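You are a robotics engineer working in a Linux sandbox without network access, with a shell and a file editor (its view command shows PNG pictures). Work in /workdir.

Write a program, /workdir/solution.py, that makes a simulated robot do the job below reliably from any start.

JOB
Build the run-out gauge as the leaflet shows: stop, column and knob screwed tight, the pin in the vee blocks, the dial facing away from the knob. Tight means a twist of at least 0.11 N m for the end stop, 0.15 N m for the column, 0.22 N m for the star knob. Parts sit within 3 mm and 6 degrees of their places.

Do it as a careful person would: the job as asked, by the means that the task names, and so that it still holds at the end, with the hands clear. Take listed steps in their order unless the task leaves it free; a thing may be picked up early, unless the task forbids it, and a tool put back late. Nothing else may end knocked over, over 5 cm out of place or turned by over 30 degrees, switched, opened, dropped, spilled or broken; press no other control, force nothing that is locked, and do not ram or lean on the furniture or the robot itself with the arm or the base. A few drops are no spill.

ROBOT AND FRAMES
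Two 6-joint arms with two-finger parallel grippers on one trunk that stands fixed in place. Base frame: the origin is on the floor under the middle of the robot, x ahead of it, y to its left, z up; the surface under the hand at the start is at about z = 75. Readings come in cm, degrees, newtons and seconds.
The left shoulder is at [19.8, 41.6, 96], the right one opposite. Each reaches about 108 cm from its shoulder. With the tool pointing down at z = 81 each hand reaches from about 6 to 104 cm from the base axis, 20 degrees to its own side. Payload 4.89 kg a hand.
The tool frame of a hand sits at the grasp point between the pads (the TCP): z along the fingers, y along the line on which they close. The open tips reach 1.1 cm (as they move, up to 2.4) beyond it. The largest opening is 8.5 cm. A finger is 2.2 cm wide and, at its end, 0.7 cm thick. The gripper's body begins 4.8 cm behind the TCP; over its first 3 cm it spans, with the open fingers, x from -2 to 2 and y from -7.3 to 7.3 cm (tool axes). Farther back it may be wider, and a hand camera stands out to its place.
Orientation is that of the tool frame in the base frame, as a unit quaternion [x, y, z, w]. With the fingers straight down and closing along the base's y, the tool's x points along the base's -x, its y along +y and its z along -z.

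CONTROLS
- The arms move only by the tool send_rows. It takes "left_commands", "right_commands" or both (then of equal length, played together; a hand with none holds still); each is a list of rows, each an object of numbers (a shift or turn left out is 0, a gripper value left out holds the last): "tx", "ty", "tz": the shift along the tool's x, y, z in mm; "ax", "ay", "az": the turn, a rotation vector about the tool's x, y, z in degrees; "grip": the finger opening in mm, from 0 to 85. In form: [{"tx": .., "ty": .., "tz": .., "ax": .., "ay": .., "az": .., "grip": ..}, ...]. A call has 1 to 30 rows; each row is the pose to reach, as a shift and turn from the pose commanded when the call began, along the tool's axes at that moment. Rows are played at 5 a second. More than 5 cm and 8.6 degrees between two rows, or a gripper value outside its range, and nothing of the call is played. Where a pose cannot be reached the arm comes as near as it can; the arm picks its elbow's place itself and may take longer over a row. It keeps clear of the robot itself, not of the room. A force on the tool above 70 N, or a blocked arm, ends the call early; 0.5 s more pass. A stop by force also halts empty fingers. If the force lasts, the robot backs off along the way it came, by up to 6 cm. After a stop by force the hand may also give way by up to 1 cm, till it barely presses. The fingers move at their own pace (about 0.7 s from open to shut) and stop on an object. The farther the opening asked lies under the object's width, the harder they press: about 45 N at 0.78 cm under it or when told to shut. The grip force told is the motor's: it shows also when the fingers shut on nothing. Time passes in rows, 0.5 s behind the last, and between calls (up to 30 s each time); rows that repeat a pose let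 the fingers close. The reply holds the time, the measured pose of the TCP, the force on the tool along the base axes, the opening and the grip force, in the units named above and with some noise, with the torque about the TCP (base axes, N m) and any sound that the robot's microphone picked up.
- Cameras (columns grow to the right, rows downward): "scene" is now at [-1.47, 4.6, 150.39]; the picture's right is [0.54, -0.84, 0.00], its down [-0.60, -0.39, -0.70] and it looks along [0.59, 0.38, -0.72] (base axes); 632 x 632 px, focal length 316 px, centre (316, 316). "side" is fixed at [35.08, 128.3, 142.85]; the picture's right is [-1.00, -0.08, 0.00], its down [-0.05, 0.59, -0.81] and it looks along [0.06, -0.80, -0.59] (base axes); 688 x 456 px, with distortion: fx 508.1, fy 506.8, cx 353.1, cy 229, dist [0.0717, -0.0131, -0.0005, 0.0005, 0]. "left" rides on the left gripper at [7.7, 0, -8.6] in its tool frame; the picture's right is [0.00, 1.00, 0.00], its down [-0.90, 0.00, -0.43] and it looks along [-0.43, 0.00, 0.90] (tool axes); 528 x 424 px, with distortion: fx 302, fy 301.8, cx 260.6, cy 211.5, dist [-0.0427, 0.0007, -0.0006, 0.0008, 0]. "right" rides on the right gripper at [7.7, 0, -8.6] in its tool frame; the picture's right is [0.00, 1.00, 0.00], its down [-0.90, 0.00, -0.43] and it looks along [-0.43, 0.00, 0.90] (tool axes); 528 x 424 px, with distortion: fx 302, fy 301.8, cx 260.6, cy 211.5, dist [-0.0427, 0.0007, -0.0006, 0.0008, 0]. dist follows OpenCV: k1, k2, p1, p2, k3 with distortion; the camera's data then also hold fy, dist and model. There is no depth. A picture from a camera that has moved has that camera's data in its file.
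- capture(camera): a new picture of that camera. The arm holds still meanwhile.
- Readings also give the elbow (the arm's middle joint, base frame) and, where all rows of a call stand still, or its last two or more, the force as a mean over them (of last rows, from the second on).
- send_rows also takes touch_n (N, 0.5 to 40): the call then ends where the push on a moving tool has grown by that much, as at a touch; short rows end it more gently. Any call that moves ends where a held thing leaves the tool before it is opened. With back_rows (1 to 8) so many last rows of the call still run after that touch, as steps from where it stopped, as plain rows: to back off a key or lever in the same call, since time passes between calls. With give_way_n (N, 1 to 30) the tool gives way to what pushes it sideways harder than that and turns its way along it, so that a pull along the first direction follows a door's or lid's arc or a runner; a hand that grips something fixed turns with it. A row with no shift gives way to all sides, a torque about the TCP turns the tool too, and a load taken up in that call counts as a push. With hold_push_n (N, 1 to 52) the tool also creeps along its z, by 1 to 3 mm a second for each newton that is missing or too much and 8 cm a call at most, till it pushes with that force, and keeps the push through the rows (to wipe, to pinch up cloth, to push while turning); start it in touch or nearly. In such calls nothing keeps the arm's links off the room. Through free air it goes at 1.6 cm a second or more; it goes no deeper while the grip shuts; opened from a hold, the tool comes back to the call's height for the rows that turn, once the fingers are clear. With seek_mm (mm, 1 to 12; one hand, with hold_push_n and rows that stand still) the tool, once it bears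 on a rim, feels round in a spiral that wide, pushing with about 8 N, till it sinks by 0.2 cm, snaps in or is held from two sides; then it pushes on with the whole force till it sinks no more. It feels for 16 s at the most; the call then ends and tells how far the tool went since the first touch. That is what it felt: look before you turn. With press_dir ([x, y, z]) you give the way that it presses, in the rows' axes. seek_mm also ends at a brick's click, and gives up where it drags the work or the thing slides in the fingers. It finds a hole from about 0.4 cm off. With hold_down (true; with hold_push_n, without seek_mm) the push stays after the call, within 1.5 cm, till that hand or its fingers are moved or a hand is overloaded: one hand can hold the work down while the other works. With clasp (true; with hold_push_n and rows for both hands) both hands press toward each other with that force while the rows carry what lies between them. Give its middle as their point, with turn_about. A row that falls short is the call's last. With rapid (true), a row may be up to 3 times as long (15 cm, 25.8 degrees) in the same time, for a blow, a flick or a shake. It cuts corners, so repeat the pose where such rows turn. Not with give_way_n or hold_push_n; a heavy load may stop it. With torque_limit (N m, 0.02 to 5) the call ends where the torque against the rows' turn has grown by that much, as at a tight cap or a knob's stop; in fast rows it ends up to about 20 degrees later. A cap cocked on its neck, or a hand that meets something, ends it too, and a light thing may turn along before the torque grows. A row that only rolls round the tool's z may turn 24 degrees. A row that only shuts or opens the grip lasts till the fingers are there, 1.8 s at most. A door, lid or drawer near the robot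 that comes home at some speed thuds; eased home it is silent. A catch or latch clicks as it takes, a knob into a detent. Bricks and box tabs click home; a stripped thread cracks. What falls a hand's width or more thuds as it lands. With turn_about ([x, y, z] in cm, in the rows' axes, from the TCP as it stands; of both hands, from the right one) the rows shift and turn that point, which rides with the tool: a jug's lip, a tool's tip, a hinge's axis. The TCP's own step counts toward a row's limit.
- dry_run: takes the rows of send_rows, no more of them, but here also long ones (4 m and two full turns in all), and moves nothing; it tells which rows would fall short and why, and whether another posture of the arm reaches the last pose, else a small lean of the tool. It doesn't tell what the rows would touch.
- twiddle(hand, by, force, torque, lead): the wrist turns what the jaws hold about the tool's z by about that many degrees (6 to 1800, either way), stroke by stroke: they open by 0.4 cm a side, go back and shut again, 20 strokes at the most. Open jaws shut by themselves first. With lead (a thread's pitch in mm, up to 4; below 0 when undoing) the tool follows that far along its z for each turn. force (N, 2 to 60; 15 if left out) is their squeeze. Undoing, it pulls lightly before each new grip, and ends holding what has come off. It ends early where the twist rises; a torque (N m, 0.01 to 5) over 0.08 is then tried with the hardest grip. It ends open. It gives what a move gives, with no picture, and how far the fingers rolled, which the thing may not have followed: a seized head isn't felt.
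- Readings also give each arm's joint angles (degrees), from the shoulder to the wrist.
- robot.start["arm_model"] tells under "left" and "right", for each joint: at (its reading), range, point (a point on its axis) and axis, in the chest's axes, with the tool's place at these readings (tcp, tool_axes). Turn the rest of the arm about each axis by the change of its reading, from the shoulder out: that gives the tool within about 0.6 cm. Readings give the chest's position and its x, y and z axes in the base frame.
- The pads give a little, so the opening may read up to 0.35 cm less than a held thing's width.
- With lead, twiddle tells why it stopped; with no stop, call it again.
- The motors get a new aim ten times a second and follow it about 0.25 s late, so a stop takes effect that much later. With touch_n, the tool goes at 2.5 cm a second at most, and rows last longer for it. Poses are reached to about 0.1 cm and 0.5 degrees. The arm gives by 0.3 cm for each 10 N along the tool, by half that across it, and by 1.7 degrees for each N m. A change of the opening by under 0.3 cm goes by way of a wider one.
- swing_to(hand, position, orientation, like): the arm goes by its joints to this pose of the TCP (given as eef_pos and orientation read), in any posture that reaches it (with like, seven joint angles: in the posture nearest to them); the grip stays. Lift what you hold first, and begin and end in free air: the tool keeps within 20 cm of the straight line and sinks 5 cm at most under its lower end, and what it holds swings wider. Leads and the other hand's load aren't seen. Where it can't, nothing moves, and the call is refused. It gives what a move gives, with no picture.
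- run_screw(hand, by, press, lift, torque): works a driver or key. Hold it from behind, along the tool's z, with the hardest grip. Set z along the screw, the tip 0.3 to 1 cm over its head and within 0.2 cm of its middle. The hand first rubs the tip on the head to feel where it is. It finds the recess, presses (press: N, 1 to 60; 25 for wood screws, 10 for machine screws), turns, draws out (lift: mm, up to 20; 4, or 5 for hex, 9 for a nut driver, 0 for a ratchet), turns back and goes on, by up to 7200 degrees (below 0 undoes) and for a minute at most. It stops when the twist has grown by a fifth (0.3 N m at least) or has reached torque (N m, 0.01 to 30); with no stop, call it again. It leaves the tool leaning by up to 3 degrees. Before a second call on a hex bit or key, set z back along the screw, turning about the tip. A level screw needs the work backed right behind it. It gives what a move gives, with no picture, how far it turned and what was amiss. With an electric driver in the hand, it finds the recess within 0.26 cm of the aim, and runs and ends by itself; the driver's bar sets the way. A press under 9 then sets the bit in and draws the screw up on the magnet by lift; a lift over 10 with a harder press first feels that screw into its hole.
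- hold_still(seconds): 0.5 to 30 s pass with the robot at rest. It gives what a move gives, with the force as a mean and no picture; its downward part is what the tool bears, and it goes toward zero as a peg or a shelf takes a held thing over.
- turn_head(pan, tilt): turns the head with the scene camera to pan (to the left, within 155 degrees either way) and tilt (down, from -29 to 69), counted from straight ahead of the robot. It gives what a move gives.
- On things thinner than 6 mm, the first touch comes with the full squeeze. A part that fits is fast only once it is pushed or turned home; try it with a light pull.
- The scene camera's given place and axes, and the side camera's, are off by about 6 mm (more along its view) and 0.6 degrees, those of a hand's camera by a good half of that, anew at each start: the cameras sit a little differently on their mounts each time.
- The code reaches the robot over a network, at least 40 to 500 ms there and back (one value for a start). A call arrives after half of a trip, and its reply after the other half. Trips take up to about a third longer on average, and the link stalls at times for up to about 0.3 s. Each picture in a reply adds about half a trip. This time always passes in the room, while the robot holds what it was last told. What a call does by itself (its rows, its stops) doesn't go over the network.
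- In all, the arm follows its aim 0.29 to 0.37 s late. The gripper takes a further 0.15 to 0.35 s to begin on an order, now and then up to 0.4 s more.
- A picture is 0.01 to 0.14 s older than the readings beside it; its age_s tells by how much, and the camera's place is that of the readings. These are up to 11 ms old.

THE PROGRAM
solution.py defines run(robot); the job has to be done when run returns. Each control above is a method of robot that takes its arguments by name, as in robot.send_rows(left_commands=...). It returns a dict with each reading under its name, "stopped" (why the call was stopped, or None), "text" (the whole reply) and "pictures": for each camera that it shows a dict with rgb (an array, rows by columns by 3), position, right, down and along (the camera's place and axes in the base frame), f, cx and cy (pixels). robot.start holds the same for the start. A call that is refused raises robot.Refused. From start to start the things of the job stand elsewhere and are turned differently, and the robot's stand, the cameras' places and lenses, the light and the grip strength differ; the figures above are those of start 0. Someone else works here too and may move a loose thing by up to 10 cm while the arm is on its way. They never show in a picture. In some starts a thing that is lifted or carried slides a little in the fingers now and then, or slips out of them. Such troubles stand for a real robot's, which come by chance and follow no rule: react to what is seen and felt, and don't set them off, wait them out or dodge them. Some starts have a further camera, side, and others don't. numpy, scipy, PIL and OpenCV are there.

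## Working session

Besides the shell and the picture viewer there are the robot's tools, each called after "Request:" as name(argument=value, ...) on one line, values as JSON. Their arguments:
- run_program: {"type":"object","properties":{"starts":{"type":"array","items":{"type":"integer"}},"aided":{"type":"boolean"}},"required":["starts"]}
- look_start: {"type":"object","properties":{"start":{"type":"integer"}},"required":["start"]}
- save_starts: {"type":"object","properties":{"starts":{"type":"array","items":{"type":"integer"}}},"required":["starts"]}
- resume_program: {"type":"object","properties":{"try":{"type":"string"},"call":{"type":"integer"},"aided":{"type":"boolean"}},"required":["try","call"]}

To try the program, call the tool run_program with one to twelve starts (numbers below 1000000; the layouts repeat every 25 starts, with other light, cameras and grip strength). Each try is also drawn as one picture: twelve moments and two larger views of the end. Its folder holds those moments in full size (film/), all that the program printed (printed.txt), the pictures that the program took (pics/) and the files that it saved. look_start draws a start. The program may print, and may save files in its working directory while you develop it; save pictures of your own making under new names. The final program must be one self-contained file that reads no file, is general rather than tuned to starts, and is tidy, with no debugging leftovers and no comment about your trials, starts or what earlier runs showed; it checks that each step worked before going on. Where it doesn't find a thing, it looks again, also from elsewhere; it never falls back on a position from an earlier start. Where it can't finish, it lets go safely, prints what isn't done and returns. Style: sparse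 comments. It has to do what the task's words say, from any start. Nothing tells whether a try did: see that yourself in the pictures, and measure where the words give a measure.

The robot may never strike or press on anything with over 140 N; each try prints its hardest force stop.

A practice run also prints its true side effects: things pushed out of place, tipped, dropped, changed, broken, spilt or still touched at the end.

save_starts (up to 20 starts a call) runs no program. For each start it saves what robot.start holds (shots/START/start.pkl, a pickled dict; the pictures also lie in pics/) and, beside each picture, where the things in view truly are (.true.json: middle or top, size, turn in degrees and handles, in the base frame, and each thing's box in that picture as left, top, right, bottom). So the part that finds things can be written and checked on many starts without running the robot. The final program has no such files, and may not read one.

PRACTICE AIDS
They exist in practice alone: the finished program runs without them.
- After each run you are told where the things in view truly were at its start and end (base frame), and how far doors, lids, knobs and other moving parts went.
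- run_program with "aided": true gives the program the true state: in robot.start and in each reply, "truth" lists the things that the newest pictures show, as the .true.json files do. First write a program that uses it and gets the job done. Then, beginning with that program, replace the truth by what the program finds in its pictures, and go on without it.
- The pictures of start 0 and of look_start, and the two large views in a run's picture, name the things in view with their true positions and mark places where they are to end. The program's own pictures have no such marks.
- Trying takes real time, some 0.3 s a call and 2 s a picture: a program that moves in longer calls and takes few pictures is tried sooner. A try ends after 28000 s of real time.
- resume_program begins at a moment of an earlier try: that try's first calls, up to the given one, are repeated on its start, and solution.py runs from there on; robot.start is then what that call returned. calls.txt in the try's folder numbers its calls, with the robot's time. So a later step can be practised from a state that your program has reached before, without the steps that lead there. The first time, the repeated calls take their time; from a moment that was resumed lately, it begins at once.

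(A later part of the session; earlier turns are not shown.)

Request:
run_program(starts=[0,1,2,3,4,5,6,7], aided=true)

```text
start 0: the program ran to its end; ended at 1687 s after 470 calls; force stops 0; side effects: none; picture: runs/014_start0/film.png
truly, at the start (base frame, cm): gauge base middle [46.0, 48.6, 76.8], turned 65.0 degrees; vee block middle [35.5, 67.7, 77.1], turned 8.0 degrees; vee block middle [25.9, 65.8, 77.1], turned 16.0 degrees; setting pin middle [40.2, 76.3, 75.6], turned 8.0 degrees; guide rod middle [51.8, 28.9, 79.6], turned -79.0 degrees; thick spacer middle [29.5, 52.4, 75.7], turned 40.0 degrees; thin spacer middle [61.1, 11.8, 75.5], turned -73.0 degrees; gauge arm middle [53.5, 76.4, 75.6], turned 150.0 degrees; washer middle [52.7, 24.2, 80.4], turned -79.0 degrees; stem bush middle [68.5, 9.0, 76.0], turned 22.0 degrees; dial indicator middle [47.9, 8.0, 75.8], turned -77.0 degrees; end stop middle [31.0, 68.9, 77.1], turned 72.0 degrees; column middle [30.8, 31.6, 79.1], turned 16.0 degrees; star knob middle [42.8, 30.2, 76.3], turned -166.0 degrees; parts holder middle [52.8, 23.5, 77.6], turned -79.0 degrees
truly, at the end (base frame, cm): gauge base middle [46.0, 48.6, 76.8], turned 65.0 degrees; vee block middle [49.6, 45.0, 78.4], turned 65.0 degrees; vee block middle [51.0, 48.1, 78.4], turned 65.0 degrees; setting pin middle [50.3, 46.6, 80.5], turned -25.0 degrees; guide rod middle [40.6, 51.2, 80.6], turned -40.0 degrees; thick spacer middle [44.4, 49.3, 81.3], turned 13.0 degrees; thin spacer middle [44.4, 49.3, 82.5], turned -27.0 degrees; gauge arm middle [45.4, 48.9, 83.6], turned 63.0 degrees; washer middle [44.5, 49.3, 84.4], turned -37.0 degrees; stem bush middle [50.3, 46.4, 84.0], turned 58.0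 degrees; dial indicator middle [50.2, 46.4, 85.7], turned -115.0 degrees; end stop middle [48.8, 43.4, 79.6], turned 49.0 degrees; column middle [44.4, 49.3, 81.7], turned 51.0 degrees; star knob middle [44.4, 49.3, 85.9], turned 169.0 degrees
The gauge is built.

start 1: the program ran to its end; ended at 1538 s after 399 calls; force stops 0; side effects: none; picture: runs/014_start1/film.png
truly, at the start (base frame, cm): gauge base middle [39.7, 34.5, 76.8], turned -115.0 degrees; vee block middle [48.6, 68.1, 77.1], turned 31.0 degrees; vee block middle [36.8, 66.7, 77.1], turned 24.0 degrees; setting pin middle [43.6, 71.6, 75.6], turned -34.0 degrees; guide rod middle [54.6, 15.3, 79.6], turned -93.0 degrees; thick spacer middle [31.9, 18.6, 75.7], turned -5.0 degrees; thin spacer middle [61.1, -0.2, 75.5], turned 11.0 degrees; gauge arm middle [62.9, 55.8, 75.6], turned 56.0 degrees; washer middle [54.4, 10.5, 80.4], turned -93.0 degrees; stem bush middle [57.4, 22.2, 76.0], turned 36.0 degrees; dial indicator middle [42.2, 9.7, 75.8], turned 81.0 degrees; end stop middle [33.6, 51.3, 77.1], turned 111.0 degrees; column middle [55.4, 34.0, 79.1], turned -35.0 degrees; star knob middle [30.3, 12.9, 76.3], turned -134.0 degrees; parts holder middle [54.4, 9.8, 77.6], turned -93.0 degrees; leaflet middle [72.1, 27.7, 88.3], turned -91.0 degrees
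truly, at the end (base frame, cm): gauge base middle [39.7, 34.5, 76.8], turned -115.0 degrees; vee block middle [34.6, 35.0, 78.4], turned -115.0 degrees; vee block middle [36.1, 38.0, 78.4], turned 65.0 degrees; setting pin middle [35.4, 36.5, 80.5], turned -25.0 degrees; guide rod middle [45.2, 32.1, 80.6], turned -81.0 degrees; thick spacer middle [41.3, 33.8, 81.3], turned -14.0 degrees; thin spacer middle [41.2, 33.8, 82.5], turned 44.0 degrees; gauge arm middle [40.2, 34.2, 83.6], turned -112.0 degrees; washer middle [41.2, 33.8, 84.4], turned -65.0 degrees; stem bush middle [35.2, 36.2, 84.0], turned 54.0 degrees; dial indicator middle [35.3, 36.2, 85.7], turned 65.0 degrees; end stop middle [36.8, 39.7, 79.6], turned 102.0 degrees; column middle [41.2, 33.8, 81.7], turned -21.0 degrees; star knob middle [41.2, 33.8, 85.9], turned -146.0 degrees
The gauge is built.

start 2: the program ran to its end; ended at 5761 s after 1870 calls; force stops 0; side effects: none; picture: runs/014_start2/film.png
truly, at the start (base frame, cm): gauge base middle [75.0, 9.2, 76.8], turned 65.0 degrees; vee block middle [68.7, 25.3, 77.1], turned -64.0 degrees; vee block middle [78.3, 38.1, 77.1], turned -20.0 degrees; setting pin middle [82.8, 29.9, 75.6], turned -63.0 degrees; guide rod middle [55.8, -15.0, 79.6], turned -124.0 degrees; thick spacer middle [49.3, 3.3, 75.7], turned 60.0 degrees; thin spacer middle [39.7, 7.1, 75.5], turned -100.0 degrees; gauge arm middle [91.6, 21.2, 75.6], turned 92.0 degrees; washer middle [53.1, -19.0, 80.4], turned -124.0 degrees; stem bush middle [59.0, 6.2, 76.0], turned 32.0 degrees; dial indicator middle [61.4, -2.2, 75.8], turned -90.0 degrees; end stop middle [61.1, 30.1, 77.1], turned -58.0 degrees; column middle [60.4,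 22.2, 79.1], turned -31.0 degrees; star knob middle [64.8, -11.3, 76.3], turned -59.0 degrees; parts holder middle [52.7, -19.6, 77.6], turned -124.0 degrees; leaflet middle [92.8, -10.8, 88.3], turned -122.0 degrees
truly, at the end (base frame, cm): gauge base middle [75.0, 9.2, 76.8], turned 65.0 degrees; vee block middle [80.1, 8.7, 78.4], turned -115.0 degrees; vee block middle [78.7, 5.6, 78.4], turned -115.0 degrees; setting pin middle [79.5, 7.3, 80.5], turned -25.0 degrees; guide rod middle [69.6, 11.8, 80.5], turned -82.0 degrees; thick spacer middle [73.5, 10.0, 81.3], turned 82.0 degrees; thin spacer middle [73.5, 10.0, 82.5], turned -96.0 degrees; gauge arm middle [74.5, 9.5, 83.6], turned 64.0 degrees; washer middle [73.5, 10.0, 84.4], turned -88.0 degrees; stem bush middle [79.4, 7.2, 84.0], turned 22.0 degrees; dial indicator middle [79.3, 7.2, 85.7], turned -10.0 degrees; end stop middle [77.9, 4.0, 79.6], turned -83.0 degrees; column middle [73.5, 10.0, 81.7], turned -40.0 degrees; star knob middle [73.5, 10.0, 85.9], turned -86.0 degrees; leaflet middle [92.8, -10.8, 88.3], turned -122.0 degrees
Not done: dial indicator

start 3: the program ran to its end; ended at 1700 s after 453 calls; force stops 0; side effects: none; picture: runs/014_start3/film.png
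truly, at the start (base frame, cm): gauge base middle [77.5, -2.0, 76.8], turned 127.0 degrees; vee block middle [73.1, 14.2, 77.1], turned -71.0 degrees; vee block middle [80.4, 16.9, 77.1], turned -27.0 degrees; setting pin middle [86.5, 16.3, 75.6], turned -68.0 degrees; guide rod middle [69.1, -26.8, 79.6], turned -126.0 degrees; thick spacer middle [60.9, -5.5, 75.7], turned 125.0 degrees; thin spacer middle [53.7, -22.1, 75.5], turned -38.0 degrees; gauge arm middle [98.9, 10.5, 75.6], turned -45.0 degrees; washer middle [66.3, -30.6, 80.4], turned -126.0 degrees; stem bush middle [40.8, -18.8, 76.0], turned 99.0 degrees; dial indicator middle [66.8, -13.3, 75.8], turned 74.0 degrees; end stop middle [102.6, 6.5, 77.1], turned -151.0 degrees; column middle [61.0, 3.8, 79.1], turned 104.0 degrees; star knob middle [54.3, -10.0, 76.3], turned 110.0 degrees; parts holder middle [65.8, -31.2, 77.6], turned -126.0 degrees
truly, at the end (base frame, cm): gauge base middle [77.5, -2.0, 76.8], turned 127.0 degrees; vee block middle [82.3, -0.4, 78.4], turned -53.0 degrees; vee block middle [80.2, 2.3, 78.4], turned -53.0 degrees; setting pin middle [81.2, 1.0, 80.5], turned -142.0 degrees; guide rod middle [72.7, -5.6, 80.6], turned -109.0 degrees; thick spacer middle [76.1, -3.0, 81.3], turned 149.0 degrees; thin spacer middle [76.1, -3.0, 82.5], turned -19.0 degrees; gauge arm middle [77.0, -2.4, 83.6], turned 128.0 degrees; washer middle [76.1, -3.0, 84.4], turned -99.0 degrees; stem bush middle [81.2, 1.0, 84.0], turned 104.0 degrees; dial indicator middle [81.1, 1.0, 85.7], turned -53.0 degrees; end stop middle [83.4, -1.9, 79.6], turned -141.0 degrees; column middle [76.1, -3.0, 81.7], turned 129.0 degrees; star knob middle [76.1, -3.0, 85.9], turned 66.0 degrees
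The gauge is built.

start 4: the program ran to its end; ended at 1760 s after 516 calls; force stops 0; side effects: none; picture: runs/014_start4/film.png
truly, at the start (base frame, cm): gauge base middle [39.7, 46.4, 76.8], turned -95.0 degrees; vee block middle [35.7, 78.7, 77.1], turned 9.0 degrees; vee block middle [23.5, 75.8, 77.1], turned 0.0 degrees; setting pin middle [45.3, 75.2, 75.6], turned -16.0 degrees; guide rod middle [45.2, 25.5, 79.6], turned -85.0 degrees; thick spacer middle [28.6, 26.5, 75.7], turned 72.0 degrees; thin spacer middle [60.9, 24.8, 75.5], turned -33.0 degrees; gauge arm middle [59.3, 75.8, 75.6], turned -119.0 degrees; washer middle [45.6, 20.7, 80.4], turned -85.0 degrees; stem bush middle [55.5, 27.9, 76.0], turned -77.0 degrees; dial indicator middle [29.7, 18.5, 75.8], turned 118.0 degrees; end stop middle [26.3, 57.1, 77.1], turned 155.0 degrees; column middle [47.8, 64.1, 79.1], turned 12.0 degrees; star knob middle [26.0, 47.4, 76.3], turned 17.0 degrees; parts holder middle [45.6, 20.1, 77.6], turned -85.0 degrees; outer plate middle [51.0, 107.4, 77.0], turned 0.0 degrees
truly, at the end (base frame, cm): gauge base middle [39.7, 46.4, 76.8], turned -95.0 degrees; vee block middle [35.1, 48.6, 78.4], turned 84.0 degrees; vee block middle [34.7, 45.1, 78.4], turned -96.0 degrees; setting pin middle [34.9, 46.8, 80.5], turned -6.0 degrees; guide rod middle [45.7, 45.8, 80.5], turned -64.0 degrees; thick spacer middle [41.4, 46.3, 81.3], turned 97.0 degrees; thin spacer middle [41.4, 46.3, 82.5], turned -11.0 degrees; gauge arm middle [40.3, 46.3, 83.6], turned -94.0 degrees; washer middle [41.4, 46.2, 84.4], turned -48.0 degrees; stem bush middle [34.9, 46.7, 84.0], turned -36.0 degrees; dial indicator middle [34.5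, 45.7, 88.2], turned -89.0 degrees; end stop middle [35.3, 50.3, 79.6], turned 147.0 degrees; column middle [41.4, 46.2, 81.7], turned -3.0 degrees; star knob middle [41.4, 46.2, 85.9], turned -36.0 degrees
The gauge is built.

start 5: the program ran to its end; ended at 722 s after 271 calls; force stops 0; side effects: none; picture: runs/014_start5/film.png
truly, at the start (base frame, cm): gauge base middle [58.6, 8.3, 76.8], turned -51.0 degrees; vee block middle [47.8, 24.5, 77.1], turned 2.0 degrees; vee block middle [42.2, 17.4, 77.1], turned -21.0 degrees; setting pin middle [52.4, 27.9, 75.6], turned 22.0 degrees; guide rod middle [58.7, -19.8, 79.6], turned -59.0 degrees; thick spacer middle [55.1, -6.9, 75.7], turned -60.0 degrees; thin spacer middle [36.9, -23.5, 75.5], turned 10.0 degrees; gauge arm middle [64.1, 36.7, 75.6], turned 165.0 degrees; washer middle [61.1, -24.0, 80.4], turned -59.0 degrees; stem bush middle [41.8, 2.7, 76.0], turned 128.0 degrees; dial indicator middle [45.9, -18.7, 75.8], turned -8.0 degrees; end stop middle [36.4, 6.2, 77.1], turned 112.0 degrees; column middle [36.7, 19.8, 79.1], turned 88.0 degrees; star knob middle [45.4, -30.1, 76.3], turned 129.0 degrees; outer plate middle [66.0, 57.4, 77.0], turned 0.0 degrees; parts holder middle [61.5, -24.6, 77.6], turned -59.0 degrees
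truly, at the end (base frame, cm): gauge base middle [58.6, 8.3, 76.8], turned -51.0 degrees; vee block middle [47.8, 24.5, 77.1], turned 2.0 degrees; vee block middle [42.2, 17.4, 77.1], turned -21.0 degrees; setting pin middle [52.4, 27.9, 75.6], turned 22.0 degrees; guide rod middle [58.7, -19.8, 79.6], turned -59.0 degrees; thick spacer middle [55.1, -6.9, 75.7], turned -60.0 degrees; thin spacer middle [36.9, -23.5, 75.5], turned 10.0 degrees; gauge arm middle [64.1, 36.7, 75.6], turned 165.0 degrees; washer middle [61.1, -24.0, 80.4], turned -59.0 degrees; stem bush middle [41.8, 2.7, 76.0], turned 128.0 degrees; dial indicator middle [45.9, -18.7, 75.8], turned -8.0 degrees; end stop middle [36.4, 6.2, 77.1], turned 112.0 degrees; column middle [36.7, 19.8, 79.1], turned 88.0 degrees; star knob middle [45.4, -30.1, 76.3], turned 129.0 degrees; leaflet middle [88.5, 7.4, 88.3], turned -107.0 degrees; outer plate middle [66.0, 57.4, 77.0], turned 0.0 degrees
Not done: end stop, column, guide rod, vee block, vee block, setting pin, thick spacer, thin spacer, gauge arm, washer, star knob, stem bush, dial indicator

start 6: the program ran to its end; ended at 1655 s after 445 calls; force stops 0; side effects: none; picture: runs/014_start6/film.png
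truly, at the start (base frame, cm): gauge base middle [70.2, -9.4, 76.8], turned -141.0 degrees; vee block middle [82.2, 19.5, 77.1], turned -83.0 degrees; vee block middle [79.8, 12.7, 77.1], turned -37.0 degrees; setting pin middle [90.6, 8.0, 75.6], turned -84.0 degrees; guide rod middle [51.6, -25.7, 79.6], turned -125.0 degrees; thick spacer middle [41.1, -5.0, 75.7], turned -102.0 degrees; thin spacer middle [57.1, -18.7, 75.5], turned 132.0 degrees; gauge arm middle [76.4, 25.0, 75.6], turned 135.0 degrees; washer middle [48.8, -29.6, 80.4], turned -125.0 degrees; stem bush middle [64.4, -27.6, 76.0], turned 18.0 degrees; dial indicator middle [40.3, -22.1, 75.8], turned -49.0 degrees; end stop middle [62.2, 9.3, 77.1], turned -175.0 degrees; column middle [97.7, 19.2, 79.1], turned -111.0 degrees; star knob middle [69.3, 10.2, 76.3], turned 24.0 degrees; parts holder middle [48.4, -30.2, 77.6], turned -125.0 degrees; leaflet middle [95.0, -17.5, 88.3], turned -131.0 degrees
truly, at the end (base frame, cm): gauge base middle [70.2, -9.4, 76.8], turned -141.0 degrees; vee block middle [68.5, -4.6, 78.4], turned 39.0 degrees; vee block middle [65.9, -6.7, 78.4], turned -142.0 degrees; setting pin middle [67.0, -5.8, 80.5], turned -53.0 degrees; guide rod middle [74.1, -14.0, 80.6], turned -108.0 degrees; thick spacer middle [71.3, -10.7, 81.3], turned -90.0 degrees; thin spacer middle [71.3, -10.7, 82.5], turned 93.0 degrees; gauge arm middle [70.6, -9.9, 83.6], turned -138.0 degrees; washer middle [71.2, -10.7, 84.4], turned -107.0 degrees; stem bush middle [66.9, -5.9, 84.0], turned 30.0 degrees; dial indicator middle [66.9, -5.9, 85.7], turned -142.0 degrees; end stop middle [69.9, -3.5, 79.6], turned -176.0 degrees; column middle [71.3, -10.7, 81.7], turned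 -122.0 degrees; star knob middle [71.3, -10.7, 85.9], turned -35.0 degrees
The gauge is built.

start 7: the simulator could not run this start; take another
```

```bash
cd /workdir; ls runs/014_start1 | grep -v '^v[0-9]'; cat runs/014_start1/printed.txt | cut -c1-200; for s in 0 1 2 3 4 5 6; do echo "-- $s"; grep '>>>' runs/014_start$s/log.txt | grep -v "is in place" | cut -c1-130; tail -1 runs/014_start$s/log.txt; done
```

```text
calls.txt
film
film.png
log.txt
pics
printed.txt
solution.py
The gauge is built.
-- 0
 278    961 >>> With the gauge arm: the grasp failed.
 281    966 >>> With the gauge arm: it is no longer where it was.
 470   1687 >>> The gauge is built.
 470   1687 END cpu 368
-- 1
 399   1538 >>> The gauge is built.
 399   1538 END cpu 331
-- 2
 175    487 >>> With the end stop: stopped in row 4 (left hand): the held thing left the tool; the commanded pose is now the measu
 487   1600 >>> With the gauge arm: it would not go in.
 509   1660 >>> With the gauge arm: stopped in row 9 (right hand): the held thing left the tool; the commanded pose is now the mea
 637   2177 >>> With the dial indicator: it did not stay where it was put.
 784   2643 >>> With the dial indicator: the dial indicator was not found.
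 922   3062 >>> With the dial indicator: the dial indicator was not found.
1054   3472 >>> With the dial indicator: the dial indicator was not found.
1204   3914 >>> With the dial indicator: the dial indicator was not found.
1342   4288 >>> With the dial indicator: the dial indicator was not found.
1477   4655 >>> With the dial indicator: the dial indicator was not found.
1606   5003 >>> With the dial indicator: the dial indicator was not found.
1738   5350 >>> With the dial indicator: the dial indicator was not found.
1870   5760 >>> With the dial indicator: the dial indicator was not found.
1870   5760 >>> Stopped: the dial indicator could not be fitted.
1870   5760 >>> Not done: dial indicator
1870   5760 END cpu 1469
-- 3
 453   1700 >>> The gauge is built.
 453   1700 END cpu 366
-- 4
 428   1504 >>> With the dial indicator: it did not stay where it was put.
 516   1760 >>> The gauge is built.
 516   1760 END cpu 413
-- 5
 271    721 >>> Stopped: the star knob was not found.
 271    721 >>> Not done: end stop, column, guide rod, vee block, vee block, setting pin, thick spacer, thin spacer, gauge arm, wa
 271    721 END cpu 354
-- 6
 445   1655 >>> The gauge is built.
 445   1655 END cpu 360
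```

View /workdir/runs/014_start1/film.png

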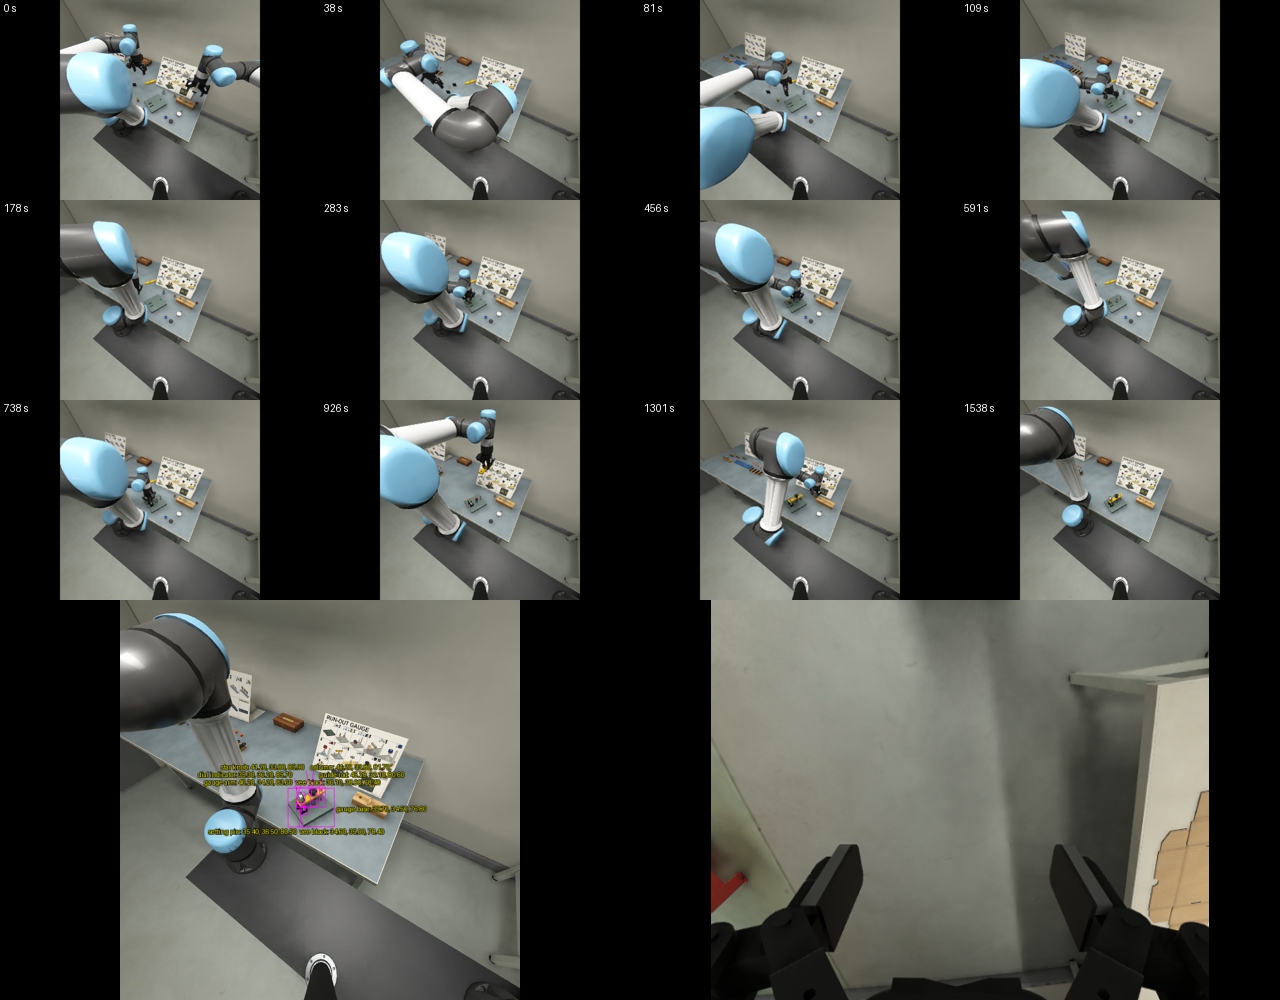

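```bash
cd /workdir && wc -l src/*.py dev/*.py && cat src/p0*.py src/p1*.py
```

```text
   181 src/p0_geometry.py
   187 src/p1_kinematics.py
   354 src/p2_vision.py
   135 src/p3_parts.py
    87 src/p4_hand.py
   108 src/p5_bench.py
   241 src/p6_finder.py
   416 src/p7_fitter.py
    16 dev/col.py
    13 dev/collect1.py
    26 dev/collect2.py
    75 dev/debug.py
     5 dev/ed.py
    84 dev/exp0.py
    16 dev/found.py
    78 dev/kin0.py
    31 dev/lib.py
    44 dev/lib0.py
    12 dev/show.py
    19 dev/t_base.py
    21 dev/t_cal.py
    22 dev/t_cal2.py
    32 dev/t_cal3.py
    18 dev/t_col.py
    25 dev/t_dial.py
    29 dev/t_geo.py
    20 dev/t_leaf.py
    15 dev/t_pin.py
    55 dev/t_plan.py
    12 dev/t_reach.py
    19 dev/t_scene.py
    12 dev/t_side.py
    24 dev/t_survey.py
    17 dev/t_x.py
   123 dev/vis0.py
    39 dev/vw.py
  2611 total
"""Builds the run-out gauge. Lengths are in cm, angles in degrees, poses are 4 x 4 matrices."""
from collections import namedtuple
from functools import lru_cache
from itertools import chain, product

import cv2
import numpy as np
from numpy.linalg import inv, norm
from scipy.spatial import ConvexHull, cKDTree
from scipy.spatial.transform import Rotation

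X, Y, Z = np.eye(3)
TABLE = 75.0


class Trouble(Exception):
    """A step did not go as planned."""


# ---------------------------------------------------------------- geometry

def rot(axis, angle=1.0):
    return cv2.Rodrigues(np.asarray(axis, float) * np.radians(angle))[0]


def rotvec(R):
    return Rotation.from_matrix(R).as_rotvec(degrees=True)


def unit(v):
    return v / (norm(v, axis=-1, keepdims=True) + 1e-12)


def frame(p=(0, 0, 0), R=np.eye(3)):
    T = np.eye(4)
    T[:3, :3], T[:3, 3] = R, p
    return T


def spin(angle, axis=Z):
    return frame(R=rot(axis, angle))


def nudge(v):
    return frame(v[:3], rot(v[3:]))


def slide(x, y, yaw, z=0.0):
    return frame((x, y, z), rot(Z, yaw))


def apply(T, points):
    return np.asarray(points, float) @ T[:3, :3].T + T[:3, 3]


def shifted(T, shift):
    return frame(T[:3, 3] + shift, T[:3, :3])


def about(point, motion):
    """The motion taken about a point, along the axes that the point is given in."""
    return frame(point) @ motion @ frame(-np.asarray(point))


def blend(a, b, share):
    turn = rot(rotvec(a[:3, :3].T @ b[:3, :3]), share)
    return frame(a[:3, 3] + (b[:3, 3] - a[:3, 3]) * share, a[:3, :3] @ turn)


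def raised(T, height):
    return shifted(T, height * Z)


def backed(T, length):
    return T @ frame(-length * Z)


def level_gap(p, q):
    return norm((p - q)[..., :2], axis=-1)


def distance(a, b):
    return norm(a[:3, 3] - b[:3, 3])


def angle_between(u, v):
    return np.degrees(np.arccos(np.clip(u @ v, -1, 1)))


def turn_between(a, b):
    return np.degrees(np.arccos(np.clip(((a[:3, :3] * b[:3, :3]).sum() - 1) / 2, -1, 1)))


def wrap(angle, period=360):
    return (angle + period / 2) % period - period / 2


def heading(v):
    return np.degrees(np.arctan2(v[1], v[0]))


def aligning(u, v):
    """The least rotation that takes the direction u to v."""
    return rot(unit(np.cross(u, v)), angle_between(u, v))


def pointing_down(yaw, pitch=0.0):
    """Tool axes with the camera behind the fingers, which lean by pitch toward the heading yaw."""
    return rot(Z, yaw) @ rot(-Y, pitch) @ np.diag([-1.0, 1.0, -1.0])


def box(x0, x1, y0, y1, z0, z1):
    return np.array(list(product((x0, x1), (y0, y1), (z0, z1))), float)


def circle(r, z, x=0.0, y=0.0, n=24):
    a = np.arange(n) * 2 * np.pi / n
    return np.c_[x + r * np.cos(a), y + r * np.sin(a), np.full(n, z)]


def oblong(x, y, width, length, z):
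    return np.array([(x + i * width / 2, y + j * length / 2, z) for i, j in ((-1, -1), (1, -1), (1, 1), (-1, 1))])


def cylinder(r, z0, z1, bevel=0.0, x=0.0, y=0.0, n=24):
    rings = [(r - bevel, z0), (r, z0 + bevel), (r, z1 - bevel), (r - bevel, z1)] if bevel else [(r, z0), (r, z1)]
    return np.vstack([circle(a, z, x, y, n) for a, z in rings])


def disc(centre, radius, step):
    """Grid points within a circle, at the table's height."""
    ticks = np.arange(-(radius // step), radius // step + 1) * step
    grid = np.array(list(product(ticks, ticks, [0.0])))
    return grid[norm(grid, axis=1) <= radius] + [centre[0], centre[1], TABLE]


def ramp(value, low, high):
    return np.clip((value - low) / (high - low), 0, 1)


class Solid:
    """A union of convex pieces."""

    def __init__(self, pieces):
        self.pieces = pieces
        self.hulls = [ConvexHull(p) for p in pieces]
        planes = [np.unique(h.equations.round(5), axis=0) for h in self.hulls]
        self.first = np.cumsum([0] + [len(p) for p in planes[:-1]])
        self.planes = np.vstack(planes)
        self.corners = np.vstack(pieces)
        self.centre = (self.corners.min(0) + self.corners.max(0)) / 2
        self.radius = norm(self.corners - self.centre, axis=1).max()

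    def gap_to(self, points, limit=4.0):
        """Distance to the nearest point, erring low; negative inside."""
        near = points[((points - self.centre) ** 2).sum(1) < (self.radius + limit) ** 2]
        if not len(near):
            return limit
        depth = self.planes[:, :3] @ near.T + self.planes[:, 3:]
        return min(limit, min(part.max(0).min() for part in np.split(depth, self.first[1:])))

    def lowest(self, T):
        return apply(T, self.corners)[:, 2].min()

    def hides(self, points, eye, shrink=0.03):
        a = points @ self.planes[:, :3].T + self.planes[:, 3] + shrink
        b = self.planes[:, :3] @ eye + self.planes[:, 3] + shrink
        t = a / (a - b + 1e-12)
        enter = np.maximum.reduceat(np.where(a > 0, np.where(b > 0, 2, t), 0), self.first, axis=1)
        leave = np.minimum.reduceat(np.where((b > 0) & (a <= 0), t, 1), self.first, axis=1)
        return (enter < leave).any(1)

    def surface(self, pitch):
        points = []
        for hull in self.hulls:
            for a, b, c in hull.points[hull.simplices]:
                n = int(max(norm(b - a), norm(c - a), norm(c - b)) / pitch * 1.5) + 1
                u, v = np.triu_indices(n + 1)
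                points.append(a + np.outer(u, b - a) / n + np.outer(v - u, c - a) / n)
        points = np.vstack(points)
        return points[np.unique(np.round(points / pitch), axis=0, return_index=True)[1]]


# ---------------------------------------------------------------- the robot's body

SIDES = ('left', 'right')
MIRROR = {'left': np.diag([1.0, -1.0, 1.0, 1.0]), 'right': np.eye(4)}
ROOT = np.array([6.0, -42.0, 96.0])
UPPER, FORE, OFFSET, WRIST, HAND = 42.5, 39.2, 13.4, 10.0, 24.2
LIMITS = np.array([[-165, 165], [-90, 108], [14, 158], [-60, 268], [15, 165], [-168, 168]])
OPEN = 8.5
LENS = np.array([7.7, 0.0, -8.6])
LENS_PITCH = 25.5


def root_of(side):
    return apply(MIRROR[side], ROOT)


def joints(side, T):
    """Joint angles for a tool pose, or None where it is out of reach."""
    T = MIRROR[side] @ T @ MIRROR[side]
    x, t = T[:3, 0], T[:3, 2]
    wrist = T[:3, 3] - HAND * t - ROOT
    radius = np.hypot(*wrist[:2])
    if radius <= OFFSET + 1:
        return None
    pan = np.arctan2(wrist[1], wrist[0]) - np.arcsin(OFFSET / radius)
    u, v = np.array([np.cos(pan), np.sin(pan), 0]), np.array([-np.sin(pan), np.cos(pan), 0])
    w = unit(t @ u * Z - t[2] * u)
    out, up = (wrist - WRIST * w) @ u, (wrist - WRIST * w)[2]
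    c = (out * out + up * up - UPPER ** 2 - FORE ** 2) / (2 * UPPER * FORE)
    if abs(c) > 1:
        return None
    elbow = np.arccos(c)
    lift = np.arctan2(out, up) - np.arctan2(FORE * np.sin(elbow), UPPER + FORE * c)
    q = np.degrees([pan, lift, elbow, lift + elbow - np.arctan2(-w[2], w @ u), np.arccos(np.clip(t @ v, -1, 1)),
                    np.arctan2(T[:3, 1] @ w, -x @ w)])
    return q


def in_range(q):
    return q is not None and bool(((q > LIMITS[:, 0]) & (q < LIMITS[:, 1])).all())


def strain(side, T):
    """How awkward a pose is for an arm; infinite where it is out of reach."""
    q = joints(side, T)
    if not in_range(q):
        return np.inf
    slack = np.minimum(q - LIMITS[:, 0], LIMITS[:, 1] - q)
    return 3 * (ramp(slack, 22, 0) ** 2).sum() + abs(q[5]) / 150 + (angle_between(T[:3, 2], -Z) / 25) ** 2


def posture(side, q):
    """The tool's pose and the points that the arm runs through, from the shoulder to the gripper."""
    pan, lift, elbow, bend, swing, roll = np.radians(q)
    u, v = np.array([np.cos(pan), np.sin(pan), 0]), np.array([-np.sin(pan), np.cos(pan), 0])
    dip = lift + elbow - bend
    w = np.cos(dip) * u - np.sin(dip) * Z
    t = (-np.sin(dip) * u - np.cos(dip) * Z) * np.sin(swing) + v * np.cos(swing)
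    x = -w * np.cos(roll) - np.cross(t, w) * np.sin(roll)
    links = ROOT + np.cumsum([OFFSET * v, UPPER * (np.sin(lift) * u + np.cos(lift) * Z), -OFFSET * v,
                              FORE * (np.sin(lift + elbow) * u + np.cos(lift + elbow) * Z),
                              OFFSET * v, WRIST * w, (HAND - 14) * t], axis=0)
    T = frame(links[-1] + 14 * t, np.c_[x, np.cross(t, x), t])
    return MIRROR[side] @ T @ MIRROR[side], apply(MIRROR[side], links)


def tip_reach(gap):
    """How far the fingertips stand beyond the TCP at this opening."""
    return 2.42 - 5.715 * (1 - np.sqrt(1 - ((gap - 1.15) / 11.43) ** 2))


def finger_pieces(gap):
    e, g, pieces = tip_reach(gap), gap / 2, []
    for s in (1, -1):
        pieces.append(np.r_[box(-1.1, 1.1, s * g, s * (g + .7), e - 3.8, e),
                            box(-.9, .9, s * g, s * (g + 1.35), e - 3.8, e - .6)])
        pieces.append(np.r_[box(-1.4, 1.4, s * g, s * (g + 1.4), e - 3.8, e - 3.7),
                            box(-1.7, 1.7, s * (g - .1), s * (g + 3.3), e - 5, e - 4.3),
                            box(-2, 2, s * .6, s * (6.4 + .23 * g), -9.5, -6.9 - .3 * g)])
    return pieces


@lru_cache(None)
def gripper_at(gap):
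    body = [box(-2, 2, -3, 3, -9, -4.8), cylinder(4.3, -16, -8, n=8),
            box(2, 10.4, -1.8, 1.8, -12.4, -8), box(-6, -2, -2.1, 2.1, -12.8, -8.2)]
    return Solid(finger_pieces(gap) + body)


def gripper(gap):
    return gripper_at(round(float(gap), 1))


TRUNK = Solid([box(-11, 17.5, -55.5, 55.5, 76, 80.3), cylinder(5, 80, 156, x=-7, n=8)]
              + [cylinder(8, 80, 104, x=6, y=y, n=12) for y in (42, -42)]).surface(2.0)


def segment_gap(points, a, b):
    share = np.clip((points - a) @ (b - a) / ((b - a) @ (b - a)), 0, 1)
    return np.sqrt(((points - a - np.outer(share, b - a)) ** 2).sum(1).min())


def clearance(side, T, gap, cloud, load=None):
    """Room round the arm and its load at a tool pose; -9 where that pose cannot be taken."""
    q = joints(side, T)
    if not in_range(q):
        return -9.0
    hand, links, to_tool = gripper(gap), posture(side, q)[1], inv(T)
    if hand.lowest(T) < TABLE + .05 or links[:, 2].min() < TABLE + 8:
        return -9.0
    room = hand.gap_to(apply(to_tool, np.r_[cloud, TRUNK]))
    upper_arm = links[0] + np.outer(np.linspace(-.1, .8, 12), links[1] - links[0])
    room = min(room, hand.gap_to(apply(to_tool, upper_arm), 12) - 6.5)
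    tall = cloud[cloud[:, 2] > links[2:, 2].min() - 11]
    if len(tall):
        room = min(room, min(segment_gap(tall, a, b) for a, b in zip(links[2:], links[3:])) - 7)
    if load:
        shape, grasp = load
        room = min(room, shape.gap_to(apply(inv(T @ grasp), cloud)), shape.lowest(T @ grasp) - TABLE)
    return room


def straight(a, b, step, turn=8.0):
    n = int(max(1, np.ceil(distance(a, b) / step), np.ceil(turn_between(a, b) / turn)))
    return [blend(a, b, k / n) for k in range(1, n + 1)]


def paced(path, step, turn):
    """The path as rows of even length, without its first pose."""
    effort = np.cumsum([0] + [max(distance(a, b) / step, turn_between(a, b) / turn, 1e-6)
                              for a, b in zip(path, path[1:])])
    marks = np.linspace(0, effort[-1], int(np.ceil(effort[-1])) + 1)[1:]
    places = np.interp(marks, effort, np.arange(len(path))).clip(0, len(path) - 1.000001)
    return [blend(path[int(p)], path[int(p) + 1], p % 1) for p in places]


def leg(side, start, goal, room, margin):
    """Stretches from start to goal that keep as low as the things below allow, or None."""
    qa, qb = joints(side, start), joints(side, goal)
    if qa is None or not in_range(qb):
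        return None
    n = int(max(2, (abs(qb - qa) / [1.4, 1.4, 2.5, 4, 4, 7]).max()))
    path = [posture(side, q)[0] for q in np.linspace(qa, qb, n + 1)]
    run = np.cumsum([0] + [distance(a, b) + turn_between(a, b) / 8 for a, b in zip(path, path[1:])])
    ends = room(start), room(goal)
    needs = np.minimum(margin, np.minimum(max(ends[0], 0) + run / 2, ends[1] + (run[-1] - run) / 2)) - .05
    heights = np.linspace(start[2, 3], goal[2, 3], n + 1)
    for k in range(1, n):
        while room(raised(path[k], heights[k] - path[k][2, 3])) < needs[k]:
            heights[k] += 1.5
            if heights[k] > TABLE + 48:
                return None
    heights = (heights[None] - abs(run[None] - run[:, None]) * .8).max(1)
    path = [raised(T, z - T[2, 3]) for T, z in zip(path, heights)]
    up, down = [start] + straight(start, path[0], 1.5), [path[-1]] + straight(path[-1], goal, 1.5)
    checks = [(T, needs[0]) for T in up[2:]] + list(zip(path[1:], needs[1:])) + [(T, needs[-1]) for T in down]
    if any(room(T) < need - .4 for T, need in checks):
        return None
    return [part for part in (up, path, down) if part is path or distance(part[0], part[-1]) > .05]


def route(side, start, goal, room, margin=2.0):
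    """Stretches that lead from start to goal, if need be backing out and swinging round nearer the shoulder."""
    def drawn_in(T):
        out = unit((T[:3, 3] - root_of(side)) * [1, 1, 0])
        return frame(root_of(side) + 48 * out + 15 * Z, pointing_down(heading(out)))

    def way_out(T, length):
        way = [T] + straight(T, backed(T, length), 1.5)
        return way if length == 0 or all(room(P) > min(room(T), margin) - .4 for P in way[1:]) else None

    for detour, back_start, back_goal in product((False, True), (0, 7, 15), (0, 7, 15)):
        out, into = way_out(start, back_start), way_out(goal, back_goal)
        if out is None or into is None:
            continue
        stops = [out[-1]] + ([drawn_in(start), drawn_in(goal)] if detour else []) + [into[-1]]
        way = [out] if back_start else []
        for a, b in zip(stops, stops[1:]):
            stretches = leg(side, a, b, room, margin)
            if stretches is None:
                break
            way += stretches
        else:
            return way + ([into[::-1]] if back_goal else [])
    return None
```

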